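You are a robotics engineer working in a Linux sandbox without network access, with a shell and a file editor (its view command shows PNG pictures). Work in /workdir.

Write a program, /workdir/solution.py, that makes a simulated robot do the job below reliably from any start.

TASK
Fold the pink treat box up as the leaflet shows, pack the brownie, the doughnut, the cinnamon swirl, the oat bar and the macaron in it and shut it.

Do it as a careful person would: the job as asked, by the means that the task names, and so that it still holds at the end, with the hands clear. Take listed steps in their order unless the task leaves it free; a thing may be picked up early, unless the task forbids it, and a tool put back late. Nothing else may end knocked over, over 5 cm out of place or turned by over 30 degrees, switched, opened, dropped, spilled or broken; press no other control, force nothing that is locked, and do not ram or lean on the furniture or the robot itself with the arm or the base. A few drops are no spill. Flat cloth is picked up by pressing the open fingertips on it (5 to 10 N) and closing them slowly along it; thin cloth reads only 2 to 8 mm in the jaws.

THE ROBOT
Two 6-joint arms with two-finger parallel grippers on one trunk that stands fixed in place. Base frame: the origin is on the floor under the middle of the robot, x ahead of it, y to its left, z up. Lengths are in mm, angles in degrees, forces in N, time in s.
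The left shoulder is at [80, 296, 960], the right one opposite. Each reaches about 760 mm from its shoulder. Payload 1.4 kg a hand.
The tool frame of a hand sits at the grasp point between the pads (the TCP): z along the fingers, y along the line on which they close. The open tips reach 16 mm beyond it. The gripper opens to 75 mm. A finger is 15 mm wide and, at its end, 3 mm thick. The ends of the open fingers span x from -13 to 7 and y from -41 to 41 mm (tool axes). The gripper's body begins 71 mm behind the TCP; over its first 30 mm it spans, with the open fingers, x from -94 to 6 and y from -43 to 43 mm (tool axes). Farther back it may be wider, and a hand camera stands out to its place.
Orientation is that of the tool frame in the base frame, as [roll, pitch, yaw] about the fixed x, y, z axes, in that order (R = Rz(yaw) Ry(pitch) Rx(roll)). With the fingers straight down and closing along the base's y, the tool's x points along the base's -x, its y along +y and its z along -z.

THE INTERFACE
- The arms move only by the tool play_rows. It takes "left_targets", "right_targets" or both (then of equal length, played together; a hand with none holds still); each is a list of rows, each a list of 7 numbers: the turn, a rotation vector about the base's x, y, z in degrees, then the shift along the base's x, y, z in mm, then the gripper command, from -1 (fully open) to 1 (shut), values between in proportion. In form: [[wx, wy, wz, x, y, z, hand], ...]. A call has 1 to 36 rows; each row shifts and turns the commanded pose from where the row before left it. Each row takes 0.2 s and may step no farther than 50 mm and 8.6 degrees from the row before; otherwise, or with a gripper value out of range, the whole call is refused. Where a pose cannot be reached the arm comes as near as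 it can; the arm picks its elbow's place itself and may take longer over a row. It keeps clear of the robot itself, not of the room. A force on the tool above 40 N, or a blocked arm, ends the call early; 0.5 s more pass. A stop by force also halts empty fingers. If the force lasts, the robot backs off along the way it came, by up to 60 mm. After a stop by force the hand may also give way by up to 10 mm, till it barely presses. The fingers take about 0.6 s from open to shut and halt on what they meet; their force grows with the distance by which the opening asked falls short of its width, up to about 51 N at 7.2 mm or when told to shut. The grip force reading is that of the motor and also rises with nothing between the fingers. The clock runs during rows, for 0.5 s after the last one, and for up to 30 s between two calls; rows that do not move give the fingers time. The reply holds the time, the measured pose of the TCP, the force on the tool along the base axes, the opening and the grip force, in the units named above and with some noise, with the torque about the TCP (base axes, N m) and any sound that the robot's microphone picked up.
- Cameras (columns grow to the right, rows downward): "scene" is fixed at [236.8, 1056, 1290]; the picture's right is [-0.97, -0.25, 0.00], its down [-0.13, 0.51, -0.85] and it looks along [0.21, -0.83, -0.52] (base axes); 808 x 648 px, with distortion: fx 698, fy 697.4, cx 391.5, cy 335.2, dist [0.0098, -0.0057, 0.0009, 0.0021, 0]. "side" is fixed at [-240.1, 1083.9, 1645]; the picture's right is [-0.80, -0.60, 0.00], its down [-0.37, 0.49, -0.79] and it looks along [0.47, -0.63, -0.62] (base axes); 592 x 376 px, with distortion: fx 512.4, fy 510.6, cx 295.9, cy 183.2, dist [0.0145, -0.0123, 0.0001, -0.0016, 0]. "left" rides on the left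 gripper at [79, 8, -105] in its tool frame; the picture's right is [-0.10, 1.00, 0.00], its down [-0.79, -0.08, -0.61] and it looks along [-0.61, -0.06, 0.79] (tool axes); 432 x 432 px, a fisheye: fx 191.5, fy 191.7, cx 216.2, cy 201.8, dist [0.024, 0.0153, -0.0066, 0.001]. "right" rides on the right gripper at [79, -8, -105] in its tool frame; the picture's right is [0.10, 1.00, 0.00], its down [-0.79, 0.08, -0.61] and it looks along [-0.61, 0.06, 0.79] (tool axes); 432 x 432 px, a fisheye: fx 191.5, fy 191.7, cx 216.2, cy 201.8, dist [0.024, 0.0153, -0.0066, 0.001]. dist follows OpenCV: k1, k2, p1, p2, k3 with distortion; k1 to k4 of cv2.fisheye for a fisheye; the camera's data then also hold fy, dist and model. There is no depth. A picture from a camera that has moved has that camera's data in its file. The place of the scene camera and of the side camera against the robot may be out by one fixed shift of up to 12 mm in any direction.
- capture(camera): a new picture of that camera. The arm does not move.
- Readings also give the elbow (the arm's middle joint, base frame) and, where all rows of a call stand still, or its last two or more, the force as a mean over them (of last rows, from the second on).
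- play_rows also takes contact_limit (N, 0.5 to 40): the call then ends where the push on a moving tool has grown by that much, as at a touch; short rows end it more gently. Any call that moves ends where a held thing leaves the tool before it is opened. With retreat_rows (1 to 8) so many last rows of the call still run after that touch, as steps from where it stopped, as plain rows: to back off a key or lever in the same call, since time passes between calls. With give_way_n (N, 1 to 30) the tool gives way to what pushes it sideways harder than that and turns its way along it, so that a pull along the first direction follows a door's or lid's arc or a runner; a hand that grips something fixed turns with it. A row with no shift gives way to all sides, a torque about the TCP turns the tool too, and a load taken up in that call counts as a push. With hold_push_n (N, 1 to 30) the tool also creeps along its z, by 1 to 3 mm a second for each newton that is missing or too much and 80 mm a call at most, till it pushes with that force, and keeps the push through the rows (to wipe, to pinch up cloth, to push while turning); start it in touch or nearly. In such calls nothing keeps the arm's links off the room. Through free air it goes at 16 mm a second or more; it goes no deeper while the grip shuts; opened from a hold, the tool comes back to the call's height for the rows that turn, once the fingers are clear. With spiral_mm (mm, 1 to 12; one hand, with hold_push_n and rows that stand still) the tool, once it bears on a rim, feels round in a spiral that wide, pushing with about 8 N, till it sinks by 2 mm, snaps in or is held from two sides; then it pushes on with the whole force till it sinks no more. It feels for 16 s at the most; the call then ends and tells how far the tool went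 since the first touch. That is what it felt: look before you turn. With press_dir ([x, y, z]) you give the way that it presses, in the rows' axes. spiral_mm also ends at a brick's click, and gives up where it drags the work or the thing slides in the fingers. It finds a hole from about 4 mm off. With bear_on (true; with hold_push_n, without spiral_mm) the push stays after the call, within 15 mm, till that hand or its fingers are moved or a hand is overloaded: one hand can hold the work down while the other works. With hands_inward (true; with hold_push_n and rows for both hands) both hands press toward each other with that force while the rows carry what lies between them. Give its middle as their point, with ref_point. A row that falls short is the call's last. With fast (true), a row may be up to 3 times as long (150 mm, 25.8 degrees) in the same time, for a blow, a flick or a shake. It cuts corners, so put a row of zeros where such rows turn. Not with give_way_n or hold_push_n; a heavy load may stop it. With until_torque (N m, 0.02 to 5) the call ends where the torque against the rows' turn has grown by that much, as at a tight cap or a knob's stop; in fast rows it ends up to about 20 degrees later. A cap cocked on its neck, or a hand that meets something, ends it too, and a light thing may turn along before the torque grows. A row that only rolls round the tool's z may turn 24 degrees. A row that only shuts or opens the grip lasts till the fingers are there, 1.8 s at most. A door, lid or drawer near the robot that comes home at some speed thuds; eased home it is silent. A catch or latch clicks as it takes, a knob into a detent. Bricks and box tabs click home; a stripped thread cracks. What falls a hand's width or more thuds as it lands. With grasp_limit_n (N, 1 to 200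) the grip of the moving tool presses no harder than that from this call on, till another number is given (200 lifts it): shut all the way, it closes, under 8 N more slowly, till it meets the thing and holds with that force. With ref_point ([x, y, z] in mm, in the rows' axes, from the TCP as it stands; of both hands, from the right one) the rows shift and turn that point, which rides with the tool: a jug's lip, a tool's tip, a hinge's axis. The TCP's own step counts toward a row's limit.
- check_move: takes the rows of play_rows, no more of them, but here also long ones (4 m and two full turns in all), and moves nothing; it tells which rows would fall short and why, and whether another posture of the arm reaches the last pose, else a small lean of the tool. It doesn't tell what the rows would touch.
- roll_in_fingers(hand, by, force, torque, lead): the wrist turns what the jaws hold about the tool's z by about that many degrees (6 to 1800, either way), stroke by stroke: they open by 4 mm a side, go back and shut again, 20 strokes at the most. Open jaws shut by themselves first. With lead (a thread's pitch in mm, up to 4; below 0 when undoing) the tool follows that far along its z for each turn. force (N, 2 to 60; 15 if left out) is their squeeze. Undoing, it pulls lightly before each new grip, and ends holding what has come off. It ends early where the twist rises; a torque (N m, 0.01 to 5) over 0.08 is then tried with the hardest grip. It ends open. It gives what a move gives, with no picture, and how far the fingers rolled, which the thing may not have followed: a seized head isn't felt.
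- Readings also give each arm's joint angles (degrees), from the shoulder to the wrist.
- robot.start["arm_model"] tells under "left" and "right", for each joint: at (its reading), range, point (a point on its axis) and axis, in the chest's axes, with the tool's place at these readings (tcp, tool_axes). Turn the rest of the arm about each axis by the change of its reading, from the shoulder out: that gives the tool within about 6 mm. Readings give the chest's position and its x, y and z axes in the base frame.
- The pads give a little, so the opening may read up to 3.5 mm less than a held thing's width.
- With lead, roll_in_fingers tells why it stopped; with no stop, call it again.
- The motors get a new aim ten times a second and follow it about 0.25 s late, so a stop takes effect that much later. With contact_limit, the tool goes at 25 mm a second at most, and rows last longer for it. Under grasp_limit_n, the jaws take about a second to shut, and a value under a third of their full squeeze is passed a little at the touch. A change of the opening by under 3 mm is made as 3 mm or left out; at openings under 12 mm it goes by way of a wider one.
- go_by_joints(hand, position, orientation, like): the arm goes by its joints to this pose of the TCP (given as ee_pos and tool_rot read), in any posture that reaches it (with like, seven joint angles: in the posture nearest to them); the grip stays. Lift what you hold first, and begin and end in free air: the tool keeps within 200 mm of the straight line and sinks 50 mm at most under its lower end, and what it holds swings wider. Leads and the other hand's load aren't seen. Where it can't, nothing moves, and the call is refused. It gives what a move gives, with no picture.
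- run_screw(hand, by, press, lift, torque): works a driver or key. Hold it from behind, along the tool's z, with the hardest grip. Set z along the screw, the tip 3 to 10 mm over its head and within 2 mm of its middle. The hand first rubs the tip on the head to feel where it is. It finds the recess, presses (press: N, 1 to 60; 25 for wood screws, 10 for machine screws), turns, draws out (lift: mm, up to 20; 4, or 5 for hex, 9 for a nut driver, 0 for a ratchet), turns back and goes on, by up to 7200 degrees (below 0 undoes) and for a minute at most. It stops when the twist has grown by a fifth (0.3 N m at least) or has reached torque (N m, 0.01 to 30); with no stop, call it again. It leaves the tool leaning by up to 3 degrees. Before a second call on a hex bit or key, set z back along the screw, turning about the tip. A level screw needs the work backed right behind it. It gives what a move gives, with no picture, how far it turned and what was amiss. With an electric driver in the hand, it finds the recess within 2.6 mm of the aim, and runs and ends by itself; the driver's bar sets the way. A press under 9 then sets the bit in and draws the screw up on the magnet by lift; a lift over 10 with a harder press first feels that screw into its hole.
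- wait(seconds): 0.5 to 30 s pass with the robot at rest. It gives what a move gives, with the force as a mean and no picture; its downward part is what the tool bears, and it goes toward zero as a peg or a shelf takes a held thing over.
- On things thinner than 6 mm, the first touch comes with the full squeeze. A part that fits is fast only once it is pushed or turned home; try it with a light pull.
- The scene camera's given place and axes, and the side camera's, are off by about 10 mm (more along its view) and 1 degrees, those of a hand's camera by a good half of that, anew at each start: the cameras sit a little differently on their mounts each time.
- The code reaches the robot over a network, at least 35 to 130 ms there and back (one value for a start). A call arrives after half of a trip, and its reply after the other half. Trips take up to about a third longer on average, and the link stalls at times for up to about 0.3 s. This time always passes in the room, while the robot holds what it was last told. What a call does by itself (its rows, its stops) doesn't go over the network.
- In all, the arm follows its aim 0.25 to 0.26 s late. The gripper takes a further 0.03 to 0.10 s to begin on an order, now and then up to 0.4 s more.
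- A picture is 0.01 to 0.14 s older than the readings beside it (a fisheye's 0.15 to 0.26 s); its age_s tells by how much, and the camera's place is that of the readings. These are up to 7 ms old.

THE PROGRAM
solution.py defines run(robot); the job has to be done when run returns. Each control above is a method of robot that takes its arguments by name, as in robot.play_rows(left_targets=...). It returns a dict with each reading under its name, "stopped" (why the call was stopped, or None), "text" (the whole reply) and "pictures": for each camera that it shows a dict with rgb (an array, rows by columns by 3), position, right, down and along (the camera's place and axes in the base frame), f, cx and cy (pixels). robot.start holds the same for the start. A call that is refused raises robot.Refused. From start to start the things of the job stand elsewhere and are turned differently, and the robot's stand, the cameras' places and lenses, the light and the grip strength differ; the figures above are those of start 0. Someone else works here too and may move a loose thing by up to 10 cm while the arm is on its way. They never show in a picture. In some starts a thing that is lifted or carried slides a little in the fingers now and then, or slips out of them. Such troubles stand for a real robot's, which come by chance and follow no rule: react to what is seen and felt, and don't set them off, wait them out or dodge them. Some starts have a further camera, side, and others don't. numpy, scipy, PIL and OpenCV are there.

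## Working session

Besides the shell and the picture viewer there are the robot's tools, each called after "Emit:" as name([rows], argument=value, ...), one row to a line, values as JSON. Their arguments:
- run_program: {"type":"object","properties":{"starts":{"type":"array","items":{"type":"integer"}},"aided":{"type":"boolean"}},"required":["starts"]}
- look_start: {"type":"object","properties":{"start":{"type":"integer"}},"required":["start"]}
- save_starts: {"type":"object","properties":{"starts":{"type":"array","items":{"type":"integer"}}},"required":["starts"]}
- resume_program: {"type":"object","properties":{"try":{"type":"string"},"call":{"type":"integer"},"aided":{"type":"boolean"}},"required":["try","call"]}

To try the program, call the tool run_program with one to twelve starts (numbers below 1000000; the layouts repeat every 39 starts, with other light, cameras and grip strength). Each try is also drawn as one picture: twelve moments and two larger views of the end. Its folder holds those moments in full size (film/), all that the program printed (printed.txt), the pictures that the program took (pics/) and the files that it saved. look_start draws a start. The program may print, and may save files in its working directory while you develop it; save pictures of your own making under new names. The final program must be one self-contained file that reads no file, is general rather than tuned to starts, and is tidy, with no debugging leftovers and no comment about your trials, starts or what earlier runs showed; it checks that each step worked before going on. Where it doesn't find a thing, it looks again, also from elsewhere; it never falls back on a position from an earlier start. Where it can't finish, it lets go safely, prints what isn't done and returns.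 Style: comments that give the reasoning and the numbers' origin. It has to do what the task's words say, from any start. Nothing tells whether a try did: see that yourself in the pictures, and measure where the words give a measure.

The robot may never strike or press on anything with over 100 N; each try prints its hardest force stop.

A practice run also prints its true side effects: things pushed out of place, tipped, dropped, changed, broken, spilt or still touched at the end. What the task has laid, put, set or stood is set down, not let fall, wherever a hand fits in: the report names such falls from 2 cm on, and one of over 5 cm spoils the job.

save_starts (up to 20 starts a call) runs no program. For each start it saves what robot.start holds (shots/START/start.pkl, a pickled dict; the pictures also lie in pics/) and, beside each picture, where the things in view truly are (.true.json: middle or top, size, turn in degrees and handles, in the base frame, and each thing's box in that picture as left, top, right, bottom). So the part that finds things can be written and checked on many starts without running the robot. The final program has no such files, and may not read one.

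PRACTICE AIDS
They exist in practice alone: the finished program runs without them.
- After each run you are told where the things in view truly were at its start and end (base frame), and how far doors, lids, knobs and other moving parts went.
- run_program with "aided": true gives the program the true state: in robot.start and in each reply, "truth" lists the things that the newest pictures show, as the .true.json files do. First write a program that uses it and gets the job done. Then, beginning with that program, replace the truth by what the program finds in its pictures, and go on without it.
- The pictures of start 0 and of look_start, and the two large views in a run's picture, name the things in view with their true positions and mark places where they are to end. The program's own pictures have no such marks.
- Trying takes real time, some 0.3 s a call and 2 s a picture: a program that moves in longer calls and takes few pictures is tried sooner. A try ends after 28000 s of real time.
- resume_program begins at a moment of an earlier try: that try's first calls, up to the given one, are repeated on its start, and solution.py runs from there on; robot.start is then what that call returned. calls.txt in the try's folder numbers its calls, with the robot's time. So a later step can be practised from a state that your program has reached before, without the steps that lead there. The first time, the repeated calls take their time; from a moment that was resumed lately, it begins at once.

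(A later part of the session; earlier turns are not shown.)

```bash
cd /workdir; cat dev/fold3.py
```

```text
from calib import *
L='left'; R='right'
sd=lambda d:np.sin(np.radians(d)); cd=lambda d:np.cos(np.radians(d))
gap=lambda b,h=L: b.r[h+'_finger_gap']
KQ=np.radians(V(400,380,420,15,14.3,11))
def load(T,pt,F,h=L):
    q=ik(h,T)[0]; return fk(h,q+jac(h,q,pt)[:3].T@F*.0573/KQ)[0]
def relocate(b,h=L): b.B=level(b.now(h)@inv(seen(b,h)))
def way(b,pts,h=L,**kw): return b.tpath([{h:(T,G(g))} for T,g in pts],**kw)
class Hinge:
    def __init__(s,b,az,p,sg,hand=L): s.b=b; s.h=pose(turn(EZ,az),V(*p,0)); s.s=sg; s.hand=hand; s.tz=b.TZ[hand]
    def pin(s,g): return V(0,s.s*(g/2+1),s.tz)
    def out(s,g): return V(0,-s.s*g/2,s.tz)
    def T(s,phi,u,z,pt,cant=0): return s.b.B@s.h@at(turn(EY,-phi)@turn(EX,cant)@ori(90*s.s),(u,0,z),pt)
    def P(s,phi,u,z,pt,fz,fu=0): return load(s.T(phi,u,z-.2*fz,pt),pt,(s.b.B@s.h)[:3,:3]@V(fu,0,-fz),s.hand)
    def where(s,pt): return app(inv(s.b.B@s.h)@s.b.now(s.hand),pt)
    def say(s,tag):
        b=s.b; h=s.hand; g=gap(b,h); M=(b.B@s.h)[:3,:3].T
        log(f"{b.r['time']:.0f} {tag}: pin{s.where(s.pin(g))} out{s.where(s.out(g))[::2]} F{(M@b.r[h+'_ft_force'])[::2]} g{g}/{b.r[h+'_gripper_force']}",b.state())
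def hinge(b,az,p,keys,hand=L):
    Hs=[Hinge(b,az,p,s,hand) for s in (1,-1)]
    m=[min(ik(hand,H.T(k[0],k[1],k[2],TIP,*k[3:]))[1] for k in keys) for H in Hs]
    if max(m)<5: log('margins',np.array(m))
    return Hs[int(np.argmax(m))]
def hover(h,T,z):
    """tips straight above, at height z, leaning no more than the reach needs"""
    p=app(T,TIP); p[2]=max(p[2],740+z); v=T[:3,2]; az=np.degrees(np.arctan2(*(p-MOUNT[h])[1::-1]))
    U=turn(np.cross(v,-EZ)+1e-9,np.degrees(np.arccos(np.clip(-v[2],-1,1))))@T[:3,:3]
    c=[at(turn(V(sd(az),-cd(az),0),l)@turn(EZ,y)@U,p) for l in range(0,61,5) for y in (0,-8,8,-16,16,-30,30)]
    return next((T for T in c if ik(h,T)[1]>9),max(c,key=lambda T:ik(h,T)[1]))
def travel(b,T,g,h=L,z=80):
    A=b.aim(h); up=hover(h,A,z); pts=[]
    Q=[ik(h,X)[0] for X in (A,up,hover(h,T,z),T)]
    for i,(q0,q1) in enumerate(zip(Q,Q[1:])):
        n=int(np.abs(q1-q0).max()/7.5)+1; p0,p1=(app(fk(h,q)[0],TIP) for q in (q0,q1))
        for k in np.arange(1,n+1)/n:
            X=fk(h,q0+(q1-q0)*k)[0]; d=p0+(p1-p0)*k-app(X,TIP)
            X=pose(p=d if i!=1 else (0,0,max(0,d[2])))@X
            pts.append((fk(h,np.clip(ik(h,X)[0],np.minimum(LO+4,Q[3]),np.maximum(HI-4,Q[3])))[0],g if i else gap(b,h)))
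    way(b,pts,h,step=45,dstep=8.4,grasp_limit_n=200)
def letgo(b,H,phi):
    g=gap(b); c,_,z=H.where(H.pin(g)); z=max(3,z); g1=min(g+8,75); g2=min(g+20,75)
    way(b,[(H.P(phi,c,z,H.pin(g),4),g+3),(H.P(phi,c,z,H.pin(g1),2),g1),(H.T(phi,c,z+1,H.pin(g1+6)),g1+6),(H.T(phi,c-3,z+5,H.pin(g2)),g2),(H.T(phi,c-5,z+12,H.pin(g2)),g2)],step=12); H.say('let go')
def stroke(b,H,W,top,n,f=18,clear=5):
    g=min(75,W+5+clear); o=H.out(g)
    travel(b,H.T(-6,W+clear,25,o),g,z=H.clear); relocate(b); H.clear=30
    way(b,[(H.T(-6,W+clear,4,o),g),(H.T(-6,W+clear,-.7,o),g),(H.T(-6,W-6,-.7,o),g)],step=6)
    u=H.where(o)[0]; b.B=b.B@H.h@pose(p=(min(0,u-W+.5),0,0))@inv(H.h)
    way(b,[(H.P(-3.5,W-1,0,o,f*k,-3),g) for k in (.3,.7,1)],step=6)
    c=H.where(H.pin(g))[0]
    way(b,[(H.P(-2.5,c+3,3,H.pin(g-3),f,-3),g-25)]*3,dstep=2,grasp_limit_n=n); H.say('bite')
    p=H.pin(gap(b)); c=H.where(p)[0]
    way(b,[(H.P(x,c,3,p,f*(1-max(0,x-30)/50),-3),g-25) for x in np.arange(0,top+1,3.5)],dstep=5); H.say('top')
    letgo(b,H,top)
def lift(b,H,W,n):
    H.clear=80; stroke(b,H,W,32,15)
    for i in range(2):
        stroke(b,H,W,46,20)
        if angles(b)[n]>17: break
def pinch(b,H,W,th,phi=0):
    z=5; g=W*cd(th)+14; d=W*sd(th)+1.5-z
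    way(b,[(H.T(phi,W*cd(th)+7,z+14,H.out(g)),g)],step=30); relocate(b)
    way(b,[(H.T(phi,W*cd(th)+7,z,H.out(g)),g)]+[(H.T(phi,W*cd(th)+7,z,H.out(g)),0)]*3,grasp_limit_n=25); H.say('nip')
    for t in (th+10,th+25,65,90):
        k=(d*cd(t-phi)+3)/sd(t-phi)
        way(b,[(H.T(phi,W*cd(t)+1.5,W*sd(t)+1.5-d-3,H.out(k)),0)],step=8)
    H.say('up'); return d+3
FLAPS={'IW':(-90,(0,-139),51.5),'RS':(0,(96.5,0),53.5),'LS':(180,(-96.5,0),53.5),'RW':(0,(92,215),45),'FL':(90,(0,280),44),'LW':(180,(-92,215),45)}
def flap(b,n):
    az,p,W=FLAPS[n]; log('==',n)
    return hinge(b,az,p,[(-6,25,25),(46,15,22),(47,-25,25),(0,0,45)]),W
def drag(b,n,x,y,yaw):
    sx=1 if n=='RS' else -1; A=angles(b); B1=pose(turn(EZ,yaw),V(x,y,740))
    def Tl(s,up=0): return frames(A)[n]@at(np.c_[V(0,s,0),np.cross(V(-sx,0,0),V(0,s,0)),V(-sx,0,0)],(sx*(150-25+up),0,1.5),V(-3,0,b.TZ[L]))
    m=[min(ik(L,B@Tl(s))[1] for B in (b.B,B1)) for s in (1,-1)]; s=(1,-1)[int(np.argmax(m))]; log('drag',np.array(m))
    travel(b,b.B@Tl(s,40),40); relocate(b)
    way(b,[(b.B@Tl(s),40)]+[(b.B@Tl(s),0)]*2,grasp_limit_n=25)
    D=inv(b.B)@B1; a=rotvec(D[:3,:3])[2]
    way(b,[(b.B@pose(turn(EZ,a*k),D[:3,3]*k)@Tl(s),0) for k in np.linspace(0,1,10)]+[(B1@Tl(s),40)]*2+[(B1@Tl(s,40),40)],grasp_limit_n=25); log(b.state()); relocate(b)
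def touch(b,h=L,p=(0,0)):
    az=np.degrees(np.arctan2(*(app(b.B,V(*p,0))-MOUNT[h])[1::-1])); M=inv(b.B)[:3,:3]@ori(az,0 if h==L else 12,az)
    travel(b,b.B@at(M,(*p,25)),0,h); relocate(b,h); way(b,[(b.B@at(M,(*p,z)),0) for z in (8,4,1,-1)],h)
    S=seen(b,h); log('tip',h,app(S,V(7,0,16))[2]-3+16,app(S,V(-13,0,16))[2]-3+16,b.r[h+'_ft_force'],app(inv(b.B)@b.now(h),TIP)[2]-3+16)
def start(robot,k):
    b=CBot(robot,CAL[k]); b.TZ={L:16,R:16}; b.cap('scene'); b.B=b.box(); return b
def cant(b,H,phi):
    C=(0,5,-5,10,-10,15,-15,20,-20,25,-25,30,-30); return max(C,key=lambda c:min(5,ik(H.hand,H.T(phi,-10,60,TIP,c))[1]))
e2=lambda a:V(cd(a),sd(a))
FLAPS['WT']=(-90,(0,-132.3),58.2)
def ear(b,n,top=155,f=10,hold=4):
    sx=1 if n[0]=='R' else -1; sy=1 if n[1]=='B' else -1; A=angles(b); S=n[0]+'S'
    def T(e,s,up=0,side=84):
        F=frames({S:84,n:e})[n]; M=np.c_[V(0,s,0),np.cross(V(-sx,0,0),V(0,s,0)),V(-sx,0,0)]
        return b.B@pose(p=(sx*40*(cd(side)-cd(84)),0,0))@F@at(M,(sx*(148.5-24+up),sy*(75.7+(51 if s*sy>0 else 40)),1.5),V(-3,0,b.TZ[L]))
    m=[min(ik(L,T(e,s))[1] for e in np.linspace(0,top,12)) for s in (1,-1)]; s=(1,-1)[int(np.argmax(m))]; log('==',n,np.array(m))
    travel(b,T(A.get(n,0),s,40,A[S]),40); relocate(b); A=angles(b); e0=A.get(n,0)
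    way(b,[(T(e0,s,0,A[S]),40)]+[(T(e0,s),0)]*5,grasp_limit_n=30)
    way(b,[(load(T(x,s),V(0,0,0),V(0,0,-np.interp(x,[20,90],[7,f]))),0) for x in np.linspace(e0,top,21)]+[(load(T(top,s),V(0,0,0),V(0,0,-f)),0)]*(5*hold),dstep=8.4); log(b.state())
    way(b,[(T(x,s),0) for x in np.linspace(top,88,9)]+[(T(88,s),30)]*2+[(T(88,s,35),30)],dstep=8.4); log(b.state())
def pin_base(b,p=(0,8),f=18):
    M=ori(0,25,-90)
    travel(b,b.B@at(M,(*p,40)),0); relocate(b)
    way(b,[(b.B@at(M,(*p,8)),0)]+[(load(b.B@at(M,(*p,3-.2*f*k)),TIP,V(0,0,-f*k)),0) for k in (0,.25,.5,.75,1)],step=12); b.rep('pin','l')
def front3(b,L1=60):
    H=hinge(b,-90,(0,-79),[(-35,120,5),(-35,-20,75),(0,0,15,20)],R); p=H.pin(0)
    travel(b,H.T(-35,125,40,p),0,R); relocate(b,R)
    way(b,[(H.T(-35,u,z,p),0) for u,z in ((122,7),(101,7),(92,22),(68,32))],R,step=10); H.say('under')
    way(b,[(H.T(-35,*(r*e2(a)+(0,1.5)),p),0) for a,r in ((35,74),(45,74),(55,75),(65,82),(75,90),(85,96),(92,98))],R); H.say('arc')
    for th,ab,r,phi,g in [(75,135,43,-30,0),(75,155,41,-20,20),(78,175,39,-10,60),(82,195,37,0,70)]:
        u,z=L1*e2(th)+(r+60-L1)*e2(ab)+(0,1.5)
        way(b,[(H.T(phi,u,z,H.pin(g),cant(b,H,phi)),g)],R,step=6,dstep=4); H.say(f'roll {ab} {u:.0f},{z:.0f}')
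    for i in range(14):
        g=gap(b,R); u,_,z=H.where(H.pin(g)); ab=180+np.degrees(np.arctan2(60-z,-u-2))
        if ab>242: break
        u,z=V(-2,60)+38*e2(ab+2); g=min(70,-u+25)
        way(b,[(load(H.T(0,u,z,H.pin(g),cant(b,H,0)),H.pin(g),(b.B@H.h)[:3,:3]@V(-sd(ab)*.4,0,cd(ab))*20,R),g)]*10,R,step=6,dstep=4); H.say(f'press {ab:.0f}')
    b.cap('scene')
    for z,g in [(22,28),(17,18),(17,8),(17,0)]:
        way(b,[(H.T(0,3-g/2-3*(g<10),z,TIP,cant(b,H,0)),g)]*6,R,step=6,dstep=4); H.say(f'shut {g}')
    b.cap('scene'); b.cap('left')
    way(b,[(H.T(0,-3,17,TIP,cant(b,H,0)),50)]*3+[(H.T(-10,-3,75,TIP,cant(b,H,0)),50)],R); H.say('off'); b.cap('scene')
def away(b):
    H=hinge(b,-90,(0,-79),[(-35,120,5),(-35,-20,75),(0,0,15,20)],R); c=cant(b,H,0)
    way(b,[(H.T(0,u,z,H.pin(75),c),75) for u,z in ((-30,35),(-38,55),(-32,75),(-20,95),(-10,125))],R,step=12); H.say('off')
    travel(b,at(ori(0),(330,-200,900)),75,R,130)
def overfold(b,H,W,d,top,phi=0,hold=6):
    pt=V(0,0,H.tz+W-d); c=H.where(pt)[0]
    way(b,[(H.T(x,c,1.5,pt),0) for x in np.linspace(phi,top-90,9)]); H.say('over')
    if hold: b.take(b.robot.wait(seconds=hold))
    way(b,[(H.T(x,c,2,pt),0) for x in np.linspace(top-90,-3,8)]+[(H.T(-3,c,2,pt),40)]*2+[(H.T(-3,c,35,pt),40)],dstep=8.4,grasp_limit_n=200); H.say('free')
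def side(b,n):
    H,W=flap(b,n); lift(b,H,W,n)
    d=pinch(b,H,W,angles(b)[n]); overfold(b,H,W,d,136)
def stroke2(b,H,W,top,n,f=20,g=75):
    o=H.out(g)
    travel(b,H.T(-6,W+5,25,o),g,z=H.clear); relocate(b); H.clear=30
    way(b,[(H.T(-6,W+5,4,o),g),(H.T(-6,W+5,-.7,o),g),(H.T(-6,W-6,-.7,o),g)],step=6)
    u=H.where(o)[0]; b.B=b.B@H.h@pose(p=(min(0,u-W+.5),0,0))@inv(H.h)
    way(b,[(H.P(-3.5,W-1,0,o,f*k,-3),g) for k in (.3,.7,1)],step=6)
    c=H.where(H.pin(g))[0]
    way(b,[(H.P(-2.5,c+1,3,H.pin(g-3),f,-6),g-25)]*3,dstep=2,grasp_limit_n=n); H.say('bite')
    p=H.pin(gap(b)); c=H.where(p)[0]
    way(b,[(H.P(x,c,3,p,f*(1-max(0,x-30)/50),-6),g-25) for x in np.arange(0,top+1,3.5)],dstep=5); H.say('top')
    letgo(b,H,top)
def toppress(b,X=85):
    H=hinge(b,-90,(0,-79),[(-35,120,5),(-35,-20,75),(0,0,15,20)],R); c=cant(b,H,0)
    way(b,[(H.T(0,-3,20,TIP,c),10.5)]*4,R); H.say('loose')
    M=turn(EY,15)@ori(-90,18,-90); p=V(-3,0,16)
    travel(b,b.B@at(M,(X,-74,75),p),0,L,90); relocate(b)
    for z,f in ((62,0),(59,4),(58,8),(57,12),(56,16),(55,20),(54,24),(53,28)):
        way(b,[(load(b.B@at(M,(X,-74,z),p),p,V(0,0,-f)),0)]*5,step=8); b.say(f'top {f}',L,b.B,p)
    b.cap('scene')
    way(b,[(b.B@at(M,(X,-74,80),p),0)]*3,step=8); H.say('off')
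    for g in (14,20,30): way(b,[(H.T(0,-3,20,TIP,c),g)]*3,R); H.say('open')
    b.cap('scene'); b.cap('right')
def palm(b):
    H=hinge(b,-90,(-55,-79),[(-35,120,5),(-35,-20,75),(0,0,15,20)],R); c=15; s=1
    way(b,[(H.T(0,-3,18,TIP,c),14)]*3+[(H.T(0,-3,18,TIP,c),0)]*3,R,step=8)
    b.by(L,(0,20,40)); b.by(L,(0,150,100)); relocate(b,R); H.say('slid')
    B0=b.B; T=inv(B0)@b.aim(R); Bk=lambda k:pose(p=(0,-110*k,0))@B0@pose(turn(EZ,-25*k))
    way(b,[(Bk(k)@T,0) for k in np.linspace(0,1,12)],R); b.cap('scene'); relocate(b,R); H.say('moved')
    way(b,[(H.T(0,-3,15,TIP,x),11) for x in np.linspace(c,0,6)],R); H.say('upright')
    for c,z in ((-13,12),(-15,12),(-17,11),(-18,9),(-19,7),(-20,5),(-21,3),(-22,1),(-23,-1),(-24,-3),(-25,-5)):
        way(b,[(H.T(0,-3,z,TIP,s*c),11)]*4,R,step=6,dstep=4); H.say(f'cant {c} {np.array(b.r["right_ft_torque"])} {rotvec((inv(H.T(0,0,0,TIP))@b.now(R))[:3,:3])}')
        if b.r['right_ft_force'][2]>29: break
    b.cap('scene'); b.take(b.robot.wait(seconds=3)); H.say('held')
    way(b,[(H.T(0,-3,18,TIP,-15*s),11)]+[(H.T(0,-3,18,TIP,-15*s),25)]*3,R); H.say('open'); b.cap('scene')
def start(robot,k=None):
    b=CBot(robot,None); b.TZ={L:16,R:16}; p=b.cap('scene'); b.B=b.box()
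    k=min(CAL,key=lambda k:np.abs(np.array(pickle.load(open(f'/workdir/shots/{k}/start.pkl','rb'))['pictures']['scene']['position'])-p['position']).sum()); b.off=CAL[k]; log('start',k); return b
def push_over(b,H,W,th,top,lean,f=16,hold=4):
    """pin behind the hinge, the other pad pushes the flap's edge over"""
    c=W*cd(th)+8-75; p=H.pin(75)
    way(b,[(H.T(0,c,25,p),75)]); relocate(b)
    way(b,[(H.T(1,c,8,p),75)]+[(H.P(2,c,3,p,f*k),75) for k in (0,.4,.7,1)],step=12); H.say('pin')
    c=H.where(p)[0]
    def st(a):
        phi=2+(lean-2)*min(1,(a-th)/(min(top,110)-th)); g=min(75,(W*e2(a)+1.5*e2(a-90)-(c,1.5))@e2(phi)-1-3)
        return H.P(phi,c,3,H.pin(g),f),g
    for A in np.linspace(th,top,18).reshape(3,6): way(b,[st(a) for a in A],grasp_limit_n=18); H.say(f'push {A[-1]:.0f}')
    b.take(b.robot.wait(seconds=hold)); b.cap('scene')
    way(b,[(H.P(x,c,3,p,f*k),75) for x,k in zip(np.linspace(lean,0,12),np.linspace(.5,0,12))]+[(H.T(0,c,15,p),75)]); H.say('rest')
def inner(b):
    H,W=flap(b,'IW'); lift(b,H,W,'IW')
    d=pinch(b,H,W,angles(b)['IW']); overfold(b,H,W,d,150)
def fwall(b):
    H=hinge(b,-90,(-10,-79),[(-6,25,25),(55,0,3)]); H.clear=90; log('== FW')
    stroke(b,H,62,46,20,clear=10); push_over(b,H,61,angles(b)['FW'],94,40)
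def roll(b,X=-40):
    H=hinge(b,-90,(X,-79),[(0,0,100),(0,0,15,-25)]); log('== roll')
    travel(b,H.T(0,0,115,H.pin(75)),75,L,110); relocate(b)
    A=angles(b); u,_,z=app(inv(H.h)@frames(A)['IW'],V(0,-139-42,0)); log(u,z)
    way(b,[(H.T(0,u,z+5,H.pin(75)),75)],step=8)
    for k in (.33,.66,1): way(b,[(H.T(0,*(V(u,z)*(1-k)+k*V(-44,56)),H.pin(75)),75)],step=6); H.say(f'on {k}')
    relocate(b)
    for i in range(10):
        g=gap(b); u,_,z=H.where(H.pin(g)); ab=180+np.degrees(np.arctan2(60-z,-u-2))
        if ab>238: break
        u,z=V(-2,60)+38*e2(ab+2); g=-u+8
        way(b,[(load(H.T(0,u,z,H.pin(g)),H.pin(g),(b.B@H.h)[:3,:3]@V(-sd(ab)*.2,0,cd(ab))*20),g)]*8,step=6,dstep=4); H.say(f'press {ab:.0f}')
    way(b,[(H.T(0,3-g/2,z,TIP),g) for z,g in [(22,24),(18,18),(15,12),(15,11),(15,11)]]); H.say('shut'); b.cap('scene')
    palmpress(b,H)
def palmpress(b,H):
    for c,z in ((-13,12),(-16,12),(-18,9),(-19,7),(-20,5),(-21,3),(-22,1),(-23,-1),(-24,-3),(-25,-5)):
        way(b,[(H.T(0,-3,z,TIP,c),11)]*4,step=6,dstep=4); H.say(f'cant {c} {np.array(b.r["left_ft_torque"])}')
        if b.r['left_ft_force'][2]>28: break
    b.cap('scene'); b.take(b.robot.wait(seconds=3)); H.say('held')
    way(b,[(H.T(0,-3,15,TIP,-10),11)]+[(H.T(0,-3,15,TIP,-10),25)]*3); H.say('open'); b.cap('scene')
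def roll(b,X=-53,dl=5):
    H=hinge(b,-90,(X,-79),[(0,0,100),(0,0,15,-25)]); log('== roll')
    def T(fw,ab,g=56,up=0,f=0,du=0):
        pt=V(0,-H.s*g/2,H.tz-11+up); u,z=60*e2(fw)+(du,1.5)-1.5*e2(ab)
        return H.P(ab-180+dl,u,z,pt,f)
    A=angles(b); fw=A['FW']; ab=fw+A['WT']+A['IW']
    travel(b,T(fw,ab,up=30),75,L,110); relocate(b)
    way(b,[(T(fw,ab),75)]+[(T(fw,ab),0)]*5,step=10,grasp_limit_n=20); H.say('grip')
    for x in (((fw+63)/2,(ab+167)/2,0,-2),(63,167,0,-5),(72,178,1,-8),(80,186,3,-9),(84,189,14,-9),(90,189,14,-13),(90,180,14,-14),(90,168,14,-14)):
        way(b,[(T(*x[:2],f=x[2],du=x[3]),0)],step=6,dstep=5); H.say(f'carry {x[0]:.0f}')
    relocate(b); b.cap('scene'); H.say('there')
    for ab in (178,190,200):
        way(b,[(T(90,ab,f=14,du=-6),0)]*2,step=6,dstep=4); H.say(f'tilt {ab}')
    for phi,z in ((12,40),(0,35),(0,30),(0,25),(0,20),(0,16),(0,14)):
        g=max(9,gap(b)-8); way(b,[(H.P(phi,0,56,V(0,-H.s*g/2,H.tz-(56-z)/cd(phi)),6),0)]*2,step=6,dstep=4); H.say(f'down {z}')
    b.cap('scene'); palmpress(b,H)
def down(b,H):
    for z in (46,41,36,30,24,18,14):
        g=np.sqrt(54.6**2-min(45,48-z)**2); g=min(g,gap(b))
        way(b,[(H.P(0,2,z,H.out(g),16),0)]*6,step=4,dstep=4,grasp_limit_n=24); H.say(f'down {z}')
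    for g in np.linspace(gap(b),10,5)[1:]:
        way(b,[(H.P(0,1,12,H.out(g),4),g)]*5,step=6,grasp_limit_n=200); H.say(f'shut {g:.0f}')
    b.cap('scene'); palmpress(b,H)
def flatten(b,H,W,th,top,c,r,f=16,hold=6):
    p=H.pin(75)
    way(b,[(H.T(0,0,W+15,TIP),75),(H.T(0,c,W+15,p),75)]); relocate(b)
    way(b,[(H.T(1,c,8,p),75)]+[(H.P(2,c,3,p,f*k),75) for k in (0,.4,.7,1)],step=12); H.say('pin')
    c=H.where(p)[0]
    def st(a):
        tip=r*e2(a)+1.5*e2(a-90)-(c,1.5); edge=tip+(W-r)*e2(a); phi=np.degrees(np.arctan2(tip[1],tip[0]))*min(1,.1+(a-th)/40)
        g=min(75,min(tip@e2(phi),edge@e2(phi))-2)
        return load(H.P(phi,c,3,H.pin(g),f),H.out(g),V(0,0,min(0,7*cd(a)))),g
    for A in np.linspace(th,top,24).reshape(4,6): way(b,[st(a) for a in A],grasp_limit_n=18); H.say(f'push {A[-1]:.0f}')
    b.take(b.robot.wait(seconds=hold)); b.cap('scene')
    way(b,[st(a) for a in np.linspace(top,75,16)]+[(H.P(2,c,3,p,f*k),75) for k in (.6,.3,0)]+[(H.T(0,c,W+15,p),75)]); H.say('rest')
def crease(b,n,over,top,c,r):
    H,W=flap(b,n); lift(b,H,W,n)
    d=pinch(b,H,W,angles(b)[n]); overfold(b,H,W,d,over,hold=2); b.cap('scene'); b.cap(L)
    flatten(b,H,W,angles(b)[n],top,c,r)
def slide(b,x,y,yaw,X=-40):
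    H=hinge(b,-90,(X,-75.7),[(0,0,100),(0,0,30)]); B0=b.B
    travel(b,H.T(0,0,75,TIP),35,L,85); relocate(b); B0=b.B
    way(b,[(H.T(0,0,30,TIP),35)]+[(H.T(0,0,30,TIP),0)]*4,grasp_limit_n=30)
    D=inv(B0)@pose(turn(EZ,yaw),V(x,y,740)); a=rotvec(D[:3,:3])[2]; T=inv(B0)@H.T(0,0,30,TIP)
    way(b,[(B0@pose(turn(EZ,a*k),D[:3,3]*k)@T,0) for k in np.linspace(0,1,12)]); b.B=B0@D; H.say('slid'); return H
```

```bash
cd /workdir; cat dev/pack.py; cat dev/exp_click.py; cat tools/lib.py
```

```text
from fold3 import *
TREATS={'cinnamon swirl':((27,),22,(52,38)),'doughnut':((26,),23,(-53,38)),'macaron':((21.5,),24,(-1,44)),'oat bar':((37.5,20),22,(34,-22)),'brownie':((25,25),28,(-45,-22))}
PAD=V(-3,0,6)
def finger_points(g):
    P=[(x,s*(g/2+t),16-h) for h in range(0,81,8) for s in (1,-1) for t in (0,np.interp(h,[0,26,45,70],[3,7,13,22])) for x in np.linspace(7,-np.interp(h,[0,25,45,60,70],[12,26,42,62,94]),5)]
    return np.array(P+[(x,y,-71) for x in (-94,-44,6) for y in (-43,0,43)]+[(x,y,-85) for x in (60,95) for y in (-25,25)])
def solid(P,half,height):
    d=np.c_[np.hypot(P[:,0],P[:,1])-half[0] if len(half)==1 else np.abs(P[:,:2])-half,P[:,2]-height]
    return (np.linalg.norm(np.maximum(d,0),axis=1)+np.minimum(d.max(1),0)).min()
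def rim(P):
    d=np.c_[np.minimum(95-np.abs(P[:,0]),72.5-np.abs(P[:,1]-1.7)),P[:,2]-57]
    return (np.linalg.norm(np.maximum(d,0),axis=1)+np.minimum(d.max(1),0)).min()
def plan(n,S,B):
    half,hg,slot=TREATS[n]; w=2*half[-1]; step={1:15,2:90 if half[0]==half[-1] else 180}[len(half)]
    others=[(inv(S[k]),*TREATS[k][:2]) for k in S if k!=n]; best=None
    for h in MOUNT:
        for lean in (-8,0,12,22,30,38,46):
            g=at(ori(0,lean,0),(0,0,3.5+10*(cd(lean)+abs(sd(lean)))),PAD); out=[]
            for base,F,box in ((S[n],finger_points(min(75,w+20)),0),(B@pose(p=(*slot,3)),finger_points(w+7),1)):
                c=[]
                for yaw in range(0,360,step):
                    T=base@pose(turn(EZ,yaw))@g; m=min(ik(h,pose(p=(0,0,z))@T)[1] for z in (0,70))
                    if m<2 or min(body(h,T),body(h,up(T,70)))<3: continue
                    P=app(T,F); cl=min([solid(app(I,P),a,z) for I,a,z in others]+[rim(app(inv(B),P))+3 if box else 99])
                    c.append((min(cl,10)+min(m,12)/3,cl,m,T))
                if c: out.append(max(c,key=lambda x:x[0]))
            if len(out)==2:
                s=min(out[0][0],out[1][0])-abs(lean-22)/10-3*(h==L)
                if best is None or s>best[0]: best=(s,h,lean,*out)
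    return best
def up(T,z): return pose(p=(0,0,z))@T
HOME={L:at(ori(0),(300,430,960)),R:at(ori(0),(300,-400,930))}
def pack(b):
    last=L; travel(b,HOME[R],75,R,130)
    for n,(half,hg,slot) in TREATS.items():
        b.cap('scene'); b.B=b.box()
        S={k:pose(turn(EZ,b.truth[k]['yaw']),np.array(b.truth[k]['centre'])-(0,0,TREATS[k][1]/2)) for k in TREATS}
        if S[n][2,3]<748: continue
        s,h,lean,(_,c0,m0,A),(_,c1,m1,Z)=plan(n,S,b.B); w=2*half[-1]; g=min(75,w+20); log('==',n,h,lean,V(c0,m0,c1,m1))
        if h!=last: travel(b,HOME[last],75,last,130); last=h
        travel(b,up(A,65),g,h,85); b.cap(h)
        way(b,[(up(A,15),g),(A,g),(A,g)],h,step=15); way(b,[(A,0)]*6,h,grasp_limit_n=4); b.say('grip',h,S[n],PAD)
        way(b,[(up(A,60),0)],h,step=15); b.cap(h)
        q0,q1=(ik(h,T)[0] for T in (up(A,60),up(Z,68))); p0,p1=(app(T,PAD) for T in (up(A,60),up(Z,68))); k=np.linspace(0,1,int(max(abs(q1-q0).max()/7,np.linalg.norm(p1-p0)/30))+2)
        way(b,[(at(fk(h,q0+(q1-q0)*t)[0][:3,:3],p0+(p1-p0)*t,PAD),0) for t in k],h,step=35,dstep=8.4); b.say('over',h,b.B,PAD)
        Z=inv(b.B)@Z; relocate(b,h); Z=b.B@Z
        way(b,[(up(Z,z),0) for z in (68,12,5,0,-1)],h,step=15); b.say('down',h,b.B,PAD)
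        way(b,[(Z,w+7)]*3+[(pose(p=-30*Z[:3,2]*0+(0,0,75))@Z,w+7)],h,step=15); b.cap(h)
        log(n,app(inv(b.box()),b.truth[n]['centre']),b.truth[n]['yaw'])
    if last==R: travel(b,HOME[R],75,R,130)
def tip(b,top=72):
    best=[]
    for X in (-55,):
      for s in (1,-1):
        for c in (0,10,20,30,40):
            H=Hinge(b,-90,(X,79),s); T=H.T(0,154.7,28,TIP,c); A=b.B@H.h@pose(p=(0,0,1.5))
            best.append((min(15,*[ik(L,A@pose(turn(EY,-a))@inv(A)@T)[1] for a in np.linspace(0,top,7)])-c/20,X,s,c))
    m,X,s,c=max(best); log('== tip',m,X,s,c); H=Hinge(b,-90,(X,79),s)
    def T(a,z=14): A=b.B@H.h@pose(p=(0,0,1.5)); return A@pose(turn(EY,-a))@inv(A)@H.T(0,154.7,z,TIP,c)
    travel(b,T(0,75),35,L,85); relocate(b)
    way(b,[(T(0),35)]+[(T(0),0)]*5,grasp_limit_n=40); H.say('grip')
    for A in np.linspace(0,top,15).reshape(3,5): way(b,[(T(a),0) for a in A]); H.say(f'tip {A[-1]:.0f}')
    b.cap('scene'); b.take(b.robot.wait(seconds=4))
    way(b,[(T(a),0) for a in np.linspace(top,0,15)]+[(T(0),35)]*3+[(T(0,80),35)]); H.say('rest'); b.cap('scene')

def shut(b):
    H=hinge(b,90,(0,79),[(-20,150,70),(-20,10,180),(25,-30,150),(0,-130,56)]); A=angles(b); log('== shut')
    def corner(bw,lid): return V(0,1.5)+53.2*e2(bw)+149.3*e2(bw+lid)+1.5*e2(bw+lid-90)
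    def T(bw,lid,phi,d,off=0): return H.T(phi,*(corner(bw,lid)-d*e2(phi+90)+(np.interp(d,[0,26,45,70],[3,7,13,22])+off)*e2(phi)),TIP)
    bw=A['BW']; travel(b,T(bw,0,-15,40,15),0,L,190); relocate(b)
    for X in np.linspace(0,1,12).reshape(3,4): way(b,[(T(bw+(90-bw)*k,0,-15,40-22*k),0) for k in X],step=15); H.say('raise')
    b.cap('scene')
    way(b,[(T(90,0,phi,18),0) for phi in np.linspace(-15,25,7)]); H.say('wedge')
    for X in np.linspace(0,1,12).reshape(4,3): way(b,[(T(90,45*k,25,18+30*k),0) for k in X],step=15); H.say('break'); b.cap(L)
    b.cap('scene')
    for lid in (50,55,60,65,70,75,80,85,90,92):
        k=(lid-45)/45; way(b,[(H.T(25-25*k,*(V(0,54.7)+(100+25*k)*e2(90+lid)+3*e2(lid)),TIP),0)],step=8); H.say(f'lid {lid}')
        if b.r['left_ft_force'][2]>12: break
    b.cap('scene'); b.cap(L); b.take(b.robot.wait(seconds=3))
    b.by(L,(0,0,15)); H.say('up'); b.by(L,(0,0,60)); H.say('up'); b.cap('scene'); b.cap(L)

def body(h,T):
    c=app(T,V(79,0,-105)); P=app(T,[(x,y,-60) for x in (0,-85) for y in (-55,55)])
    return min(np.hypot(max(0,c[0]-158),max(0,c[2]-832))-36,np.hypot(*(c-MOUNT[h])[:2])-95,(P[:,0]-178+.6*np.maximum(0,P[:,2]-875)).min())
def shut(b):
    M=ori(90,45,90); p=V(-12,0,16); S=lambda d,z: b.B@at(M,(0,-80.5-d,z),p)
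    travel(b,S(15,40),60,R,90); relocate(b,R); way(b,[(S(0,35),60)],R)
    H=hinge(b,90,(0,79),[(-20,150,70),(-40,10,160),(-40,0,100),(0,-130,56)]); A=angles(b); log('== shut')
    def T(bw,phi,d,off=0): return H.T(phi,*(V(0,1.5)+202.5*e2(bw)+1.5*e2(bw-90)-d*e2(phi+90)+(np.interp(d,[0,26,45,70],[3,7,13,22])+off)*e2(phi)),TIP)
    def U(lid,r,phi,off=0): return H.T(phi,*(V(0,54.7)+r*e2(90+lid)+(3+off)*e2(lid)),TIP)
    bw=A['BW']; travel(b,T(bw,-20,40,40),0,L,165); relocate(b)
    way(b,[(T(bw+(75-bw)*k,-20-20*k,40-10*k),0) for k in np.linspace(0,1,10)]+[(U(0,115,-40),0)],step=20); H.say('raise')
    way(b,[(U(x,115-x,-40),0) for x in (5,10,15,20,25,30)]); H.say('break'); b.cap(L)
    way(b,[(U(15,r,-40),0) for r in (80,60,40)],step=12); H.say('low'); relocate(b); b.cap('scene')
    for lid,r in ((25,40),(35,40),(45,42),(55,46),(65,52),(72,60),(78,70),(84,80),(90,90)):
        way(b,[(U(lid,r,-40+lid*.3,-2),0)],step=8); H.say(f'lid {lid}'); b.cap(L)
        if b.r['left_ft_force'][2]>12: break
    b.by(R,(0,-40,40)); travel(b,HOME[R],75,R,130)
    way(b,[(U(88,135,0),0)],step=10); H.say('front')
    for f in (4,8,12,16): way(b,[(load(U(90,135,0),TIP,V(0,0,-f)),0)]*4); H.say(f'press {f}')
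    b.cap('scene'); b.cap(L); b.take(b.robot.wait(seconds=3))
    way(b,[(U(84,135,0),0)],step=8); H.say('up'); b.by(L,(0,0,60)); H.say('up'); b.cap('scene'); b.cap(L)
def reseat(b):
    H=hinge(b,-90,(0,-73),[(0,0,100),(0,0,55)])
    travel(b,H.T(0,0,75,TIP),0,L,85); relocate(b); H.say('reseat')
    for f in (0,12,24,32,32): way(b,[(H.P(0,0,58,TIP,f),0)]*7,step=8); H.say(f'f {f}')
    way(b,[(H.T(0,0,80,TIP),0)]); H.say('off')
def shut(b):
    M=ori(90,45,90); p=V(-12,0,16); S=lambda d,z: b.B@at(M,(0,-80.5-d,z),p)
    travel(b,S(15,40),60,R,90); relocate(b,R); way(b,[(S(0,35),60)],R); BR=b.B
    H=hinge(b,90,(0,79),[(-20,150,70),(-40,10,160),(-40,0,100),(0,-130,56)]); A=angles(b); log('== shut')
    def T(bw,phi,d,off=0): return H.T(phi,*(V(0,1.5)+202.5*e2(bw)+1.5*e2(bw-90)-d*e2(phi+90)+(np.interp(d,[0,26,45,70],[3,7,13,22])+off)*e2(phi)),TIP)
    def U(lid,r,phi,off=0): return H.T(phi,*(V(0,54.7)+r*e2(90+lid)+(3+off)*e2(lid)),TIP)
    bw=A['BW']; travel(b,T(bw,-20,40,40),0,L,165); relocate(b)
    way(b,[(T(bw+(75-bw)*k,-20-20*k,40-10*k),0) for k in np.linspace(0,1,10)]+[(U(0,115,-40),0)],step=20); H.say('raise')
    way(b,[(U(x,115-x,-40),0) for x in (5,10,15,20,25,30)]); H.say('break')
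    way(b,[(U(15,r,-40),0) for r in (80,60,40)],step=12); H.say('low')
    way(b,[(U(lid,r,-40,-2),0) for lid,r in ((25,40),(35,40),(45,40),(52,40))],step=8); H.say('lid 52'); b.cap('scene')
    BL=b.B; b.B=BR; F=Hinge(b,-90,(0,79),1,R); f2=lambda a:V(sd(a),cd(a))
    def fork(lid,fl,d=25,up=0,c=-20):
        k=V(-2,54.7)+147.8*f2(lid); a=k-25*f2(lid)+1.5*f2(lid-90); z=k+d*f2(lid+fl)+1.5*f2(lid+fl-90)
        g=np.linalg.norm(z-a); return F.T(np.degrees(np.arctan2(*(z-a)[::-1])),*(z+(0,up)),F.out(g)+V(-9,0,0),cant),g
    m,F.s,cant=max((min(20,*[ik(R,Hinge(b,-90,(0,79),s,R).T(phi,u,z,TIP,c))[1] for phi,u,z in ((5,120,165),(-35,140,70),(0,120,56))])-abs(c)/5,s,c) for s in (1,-1) for c in (0,10,20,30)); log(m,F.s,cant)
    b.by(R,(0,-60,60)); way(b,[(F.T(-10,220,150,TIP,cant),45),fork(52,54,up=25)],R); b.cap(R); b.cap('scene')
    way(b,[fork(x,54) for x in (52,56,60,64)],R,step=8); F.say('caught'); b.cap(R); b.cap('scene')
    b.B=BL; way(b,[(H.T(-40,20,85,TIP),0),(H.T(-15,12,30,TIP),0),(H.T(-15,6,30,TIP),0)]); H.say('stop'); b.B=BR
    for fl in ((60,67,74),(81,88,95),(102,109,116)): way(b,[fork(64,x) for x in fl],R,step=6); F.say(f'fl {fl[-1]}')
    b.cap(R); b.cap('scene')
    for lid,fl,d in ((68,113,25),(72,109,25),(76,104,23),(79,98,19),(81,94,16)): way(b,[fork(lid,fl,d)]*2,R,step=6); F.say(f'lid {lid}')
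    b.cap(R); b.cap('scene')
    for lid,phi in ((81,-20),(82,0),(86,8),(89,8),(90.5,8)): way(b,[(F.T(phi,*(V(-2,56.2)+120*f2(lid)),F.pin(25)+V(-9,0,0),cant),25)]*2,R,step=6); F.say(f'home {lid}')
    b.take(b.robot.wait(seconds=3)); b.by(R,(0,0,12)); F.say('up'); b.by(R,(0,0,70)); b.take(b.robot.wait(seconds=10)); b.cap(R); b.cap('scene'); F.say('end')
f2=lambda a:V(sd(a),cd(a))
def shut(b):
    H=hinge(b,90,(0,79),[(-20,150,70),(-40,10,160),(-40,0,100),(0,-130,56)]); A=angles(b); log('== shut')
    F=Hinge(b,-90,(0,79),1,R); cant=20; pr=V(-10,0,16)
    def T(bw,phi,d,off=0): return H.T(phi,*(V(0,1.5)+202.5*e2(bw)+1.5*e2(bw-90)-d*e2(phi+90)+(np.interp(d,[0,26,45,70],[3,7,13,22])+off)*e2(phi)),TIP)
    def U(lid,r,phi,f=0,t=0): return load(H.T(phi,*(V(0,54.7)+r*e2(90+lid)+3*e2(lid)),TIP),TIP,b.B[:3,:3]@V(0,*(-f*e2(lid)+t*e2(90+lid))))
    bw=A['BW']; travel(b,T(bw,-20,40,40),0,L,165); BL=b.B
    travel(b,F.T(-45,185,40,pr,cant),0,R,90); relocate(b,R); way(b,[(F.T(-45,160,35,pr,cant),0)],R); log(BL[:3,3],b.B[:3,3]); b.B=BL
    way(b,[(T(bw+(75-bw)*k,-20-20*k,40-10*k),0) for k in np.linspace(0,1,10)]+[(U(0,115,-40),0),(U(0,70,-40,1.5),0)],step=20); H.say('raise')
    b.B=b.B@pose(p=(0,-6,0))
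    for X in np.linspace(5,60,12).reshape(4,3): way(b,[(U(x,70+x*.7,-40+x/6,2.5-x/50,.5),0) for x in X],step=12); H.say(f'lid {X[-1]:.0f}')
    b.cap('scene'); b.cap(R)
    way(b,[(U(60,r,-30,150/r),0) for r in np.linspace(110,35,8)],step=12); H.say('back'); BL=b.B
    way(b,[(F.T(-45,215,45,pr,cant),0),(F.T(-45,215,100,pr,cant),0),(F.T(-40,180,130,pr,cant),0)],R); b.cap('scene'); relocate(b,R); BR=b.B; F.say('hover'); log(BR[:3,3])
    lam=60
    for i in range(3):
        e=66-angles(b)['LID']
        if abs(e)<2: break
        lam+=e*.8; b.B=BL; way(b,[(U(lam,35,-30,4.3),0)]*2); b.cap(R); H.say('trim')
    lid=angles(b)['LID']; b.B=BR
    def Q(lid,fl,d,f=0): return load(F.T(-40,*(V(-2,54.7)+147.8*f2(lid)+d*f2(lid+fl)+3*f2(lid+fl-90)),pr,cant),pr,b.B[:3,:3]@V(0,f*sd(lid+fl-90),-f*cd(lid+fl-90)),R)
    way(b,[(Q(lid,30,32),0)],R)
    for X in np.linspace(50,178-lid,12).reshape(4,3): way(b,[(Q(lid,x,32-(x-50)/8,(x-50)/14),0) for x in X],R,step=8); F.say(f'fl {X[-1]:.0f}')
    b.cap(R); b.cap('scene')
    for x in np.linspace(lid,79,5)[1:]:
        b.B=BR; q=Q(x,178-x,24-(x-lid)/3,4.3); b.B=BL
        b.tpath([{R:(q,1),L:(U(lam+x-lid,35,-30,7),1)}]*2,step=8); b.B=BR; F.say(f'in {x:.0f}')
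    b.cap(R); b.cap('scene')
    way(b,[(F.T(-40,175,75,pr,cant),0),(F.T(-40,175,110,pr,cant),0)],R); F.say('out'); b.cap(R)
    b.by(L,(0,40,60)); F.say('left off'); b.cap('scene')
    for x in (70,80,85,88,90,91): way(b,[(F.T(-30,*(V(-2,57)+125*f2(x)),pr,cant),0)]*2,R,step=10); F.say(f'home {x}')
    b.take(b.robot.wait(seconds=3)); b.by(R,(0,0,12)); F.say('up'); b.by(R,(0,0,70)); b.take(b.robot.wait(seconds=10)); b.cap(R); b.cap('scene'); F.say('end')
def tuck(b):
    H=hinge(b,90,(0,79),[(-20,150,70),(-40,10,160),(-40,0,100),(0,-130,56)]); F=Hinge(b,-90,(10,79),1,R); cant=28; pr=V(-10,0,16)
    def U(lid,r,phi,f=0,t=0): return load(H.T(phi,*(V(0,54.7)+r*e2(90+lid)+3*e2(lid)),TIP),TIP,b.B[:3,:3]@V(0,*(-f*e2(lid)+t*e2(90+lid))))
    def Q(phi,v,z,f=0): return load(F.T(phi,v,z,pr,cant),pr,b.B[:3,:3]@V(0,f,0),R)
    lid=angles(b)['LID']; v,z=V(0,54.7)+147.8*f2(lid)+44*f2(lid+54)
    way(b,[(Q(-10,v+30,z),0),(Q(5,v+15,z-12),0)],R); relocate(b,R)
    for k in np.linspace(0,1,7): way(b,[(Q(5-30*k,v+6+(141-v-6)*k,z-12+(63-z+12)*k**.7,3.5*k),0)],R,step=8); F.say(f'fl {k:.1f}')
    way(b,[(Q(-28,141,48,3.5),0)]*2,R,step=8); F.say('dip'); b.cap(R); b.cap('scene')
    for x,r in ((62,50),(64,65),(68,70),(72,72),(76,74),(80,76),(83,78)): way(b,[(U(x,r,-30,4),0)]*2,step=8); F.say(f'in {x}')
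    b.cap(R); b.cap('scene')
    way(b,[(Q(-35,155,70,1),0),(Q(-35,190,110),0)],R,step=12); F.say('out'); b.cap(R)
    travel(b,HOME[R],0,R,130)
    for x,r in ((83,100),(85,120),(88,120),(90,120),(91,120)): way(b,[(U(x,r,-10,3),0)]*2,step=10); H.say(f'home {x}')
    b.take(b.robot.wait(seconds=3)); b.by(L,(0,0,12)); H.say('up'); b.by(L,(0,0,70)); b.take(b.robot.wait(seconds=10)); b.cap(L); b.cap('scene'); H.say('end')
import sys; sys.path.insert(0,'/workdir/dev')
from fold3 import *
def run(robot):
    b=start(robot); relocate(b)
    H=hinge(b,-90,(-53,-79),[(0,0,100),(0,0,15,-25)]); H.say('now')
    P=V(-95,0,-60); M=(b.B@H.h)[:3,:3]
    def T(f,fu=0,phi=0): return load(load(H.T(phi,-3,11-.2*f,TIP,-16),P,V(0,0,-f)),TIP,M@V(fu,0,0))
    for f in (0,8,16,22): way(b,[(T(f),11)]*4,step=6,dstep=4); H.say(f'f {f}')
    for fu in (2,4,6): way(b,[(T(22,fu),11)]*8,step=6,dstep=4); H.say(f'fu {fu}')
    for i in range(2): way(b,[(T(22,6),11)]*25,step=6,dstep=4); H.say(f'hold')
    for fu in (3,0,3,0): way(b,[(T(24,fu),11)]*8,step=6,dstep=4); H.say(f'24 fu {fu}')
    for f in (26,28,30,32): way(b,[(T(f,3),11)]*8,step=6,dstep=4); H.say(f'f {f}')
    b.cap('scene')
    way(b,[(H.T(0,-3,15,TIP,-10),11)]+[(H.T(0,-3,15,TIP,-10),20)]*3); H.say('open'); b.cap('scene'); b.save()
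import glob,pickle,json,sys,time
for f in sorted(glob.glob('/workdir/src/[0-8]*.py')): exec(compile(open(f).read(),f,'exec'))
np.set_printoptions(precision=1,suppress=True,linewidth=200)
TN={n:'pink treat box '+{'flap':'lid flap','left wing':'left lid wing','right wing':'right lid wing'}.get(n,n) for n in PANELS}
def things(s):
    th={}
    for f in glob.glob(f'/workdir/shots/{s}/pics/*.true.json'):
        for t in json.load(open(f))['things']: th[t['name']]=t
    return th
def shot(s): return pickle.load(open(f'/workdir/shots/{s}/start.pkl','rb'))
def tbox(th): b=th['pink treat box']; return planar(*b['centre'][:2],b['yaw'],TABLE)
def tang(th): return {n:(th[TN[n]]['now'] if TN[n] in th and abs(th[TN[n]]['now'])>1.5 else 0.) for n in PANELS}
def xyw(T): return vec(T[0,3],T[1,3],yaw_of(T))
def overlay(v,box,ang,z=1):
    im=np.ascontiguousarray(v.data['rgb']).copy(); c,_=cv2.findContours(v.silhouette(box,ang),cv2.RETR_LIST,cv2.CHAIN_APPROX_NONE); cv2.drawContours(im,c,-1,(0,0,255),1); return im
def mont(f,ims,cols,w):
    ims=[cv2.resize(i,(w,w*ims[0].shape[0]//ims[0].shape[1]),interpolation=cv2.INTER_AREA) for i in ims]; ims+=[ims[0]*0]*(-len(ims)%cols)
    cv2.imwrite(f,np.vstack([np.hstack(ims[i:i+cols]) for i in range(0,len(ims),cols)])[...,::-1])
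def label(v): return np.uint8(np.dstack([v.pink,v.ground,v.pink*0])*255)
V=vec
CAL={1:{'left':V(-0.29, -0.16, 0.25, 0.0, 1.06, -0.98, -0.48, -0.03, 0.41, 5.33, -1.4, -4.26, 0.05, -0.11, -0.08),'right':V(0.9, -0.6, 0.63, -0.38, -1.52, 2.24, 3.49, -4.17, -3.51, 6.82, -5.03, -0.53, 0.03, 0.0, 0.17)},
4:{'left':V(-0.45, -0.1, -0.22, -1.3, 1.3, -1.71, -7.56, 0.64, -0.12, -1.03, -3.6, 0.42, 0.06, 0.11, 0.11),'right':V(-0.78, 1.54, -1.43, 2.51, -0.25, -2.42, 3.69, -0.45, -2.16, -7.26, -1.07, -1.26, -0.22, -0.33, -0.27)},
33:{'left':V(-0.17, -0.33, 0.2, 0.72, -0.9, 1.57, 3.13, 2.09, -1.7, 0.66, -3.6, -2.79, -0.41, -0.39, -0.11),'right':V(-1.2, 1.34, -0.68, 1.27, 1.47, -1.76, 5.58, -1.87, -3.85, -3.11, 6.03, -6.93, 1.12, 0.17, -0.03)}}
def oldview(p,k):
    v=View(p); h=p['cam']; x=CAL[k][h]; m=p['meas'][h]
    v.tool=shift(*x[6:9])@forward(h,joints(h,m)+x[:6]); v.pose=v.tool@shift(*x[9:12])@inv(m)@v.pose@pose(turn(x[12:15])); return v
def matches(v,B,A,z=1.5,reach=3):
    im=cv2.resize(np.ascontiguousarray(v.data['rgb']),None,fx=z,fy=z,interpolation=cv2.INTER_CUBIC); pts,tg,n=v.match_outline(B,A,reach)
    for nm,T in v.faces(B,A):
        for u in v.project(apply(T,EDGES[nm][0][::2])): cv2.circle(im,tuple(np.int32(16*((u+.5)*z-.5))),8,(255,255,0),-1,cv2.LINE_AA,4)
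    for u in tg: cv2.circle(im,tuple(np.int32(16*((u+.5)*z-.5))),20,(0,0,255),-1,cv2.LINE_AA,4)
    return im
```

```bash
cd /workdir; grep -n "^def \|^class " dev/calib.py; sed -n '/^def level/,/^def [a-km-z]/p;/^def seen/,/^def [a-rt-z]/p' dev/calib.py | head -40; ls dev tools out | head -80
```

```text
4:def solve_cal(h, pics):
17:def mount(b,p):
20:def angles(b): return {v:b.truth['pink treat box '+k]['now'] for k,v in SHORT.items() if 'pink treat box '+k in b.truth}
21:def seen(b,h='left'):
26:def level(T,z=740): return pose(turn(EZ,np.degrees(np.arctan2(T[1,0],T[0,0]))),V(T[0,3],T[1,3],z))
27:def calibrate(robot,both=True):
def seen(b,h='left'):
    """tool pose in the blank's frame, from the hand camera"""
    p=b.cap(h); M=mount(b,p)
    CB,m=fit_camera(p,inv(b.now(h)@M)@b.box(),angles(b),(8,5,3,3))
    return inv(M@CB)
def level(T,z=740): return pose(turn(EZ,np.degrees(np.arctan2(T[1,0],T[0,0]))),V(T[0,3],T[1,3],z))
def level(T,z=740): return pose(turn(EZ,np.degrees(np.arctan2(T[1,0],T[0,0]))),V(T[0,3],T[1,3],z))
def calibrate(robot,both=True):
dev:
__pycache__
bot.py
calib.py
cam.py
exp_click.py
fold.py
fold2.py
fold3.py
kin.py
model.py
pack.py

out:
a.png
b.png
free.pkl
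l.png
log.txt
m0.png
m1.png
m2.png
m3.png
t0.png
t1.png

tools:
chk.py
fitbody.py
fitguard.py
kq.py
last.sh
layouts.py
lg.sh
lib.py
mont.py
table.py
top.py
```

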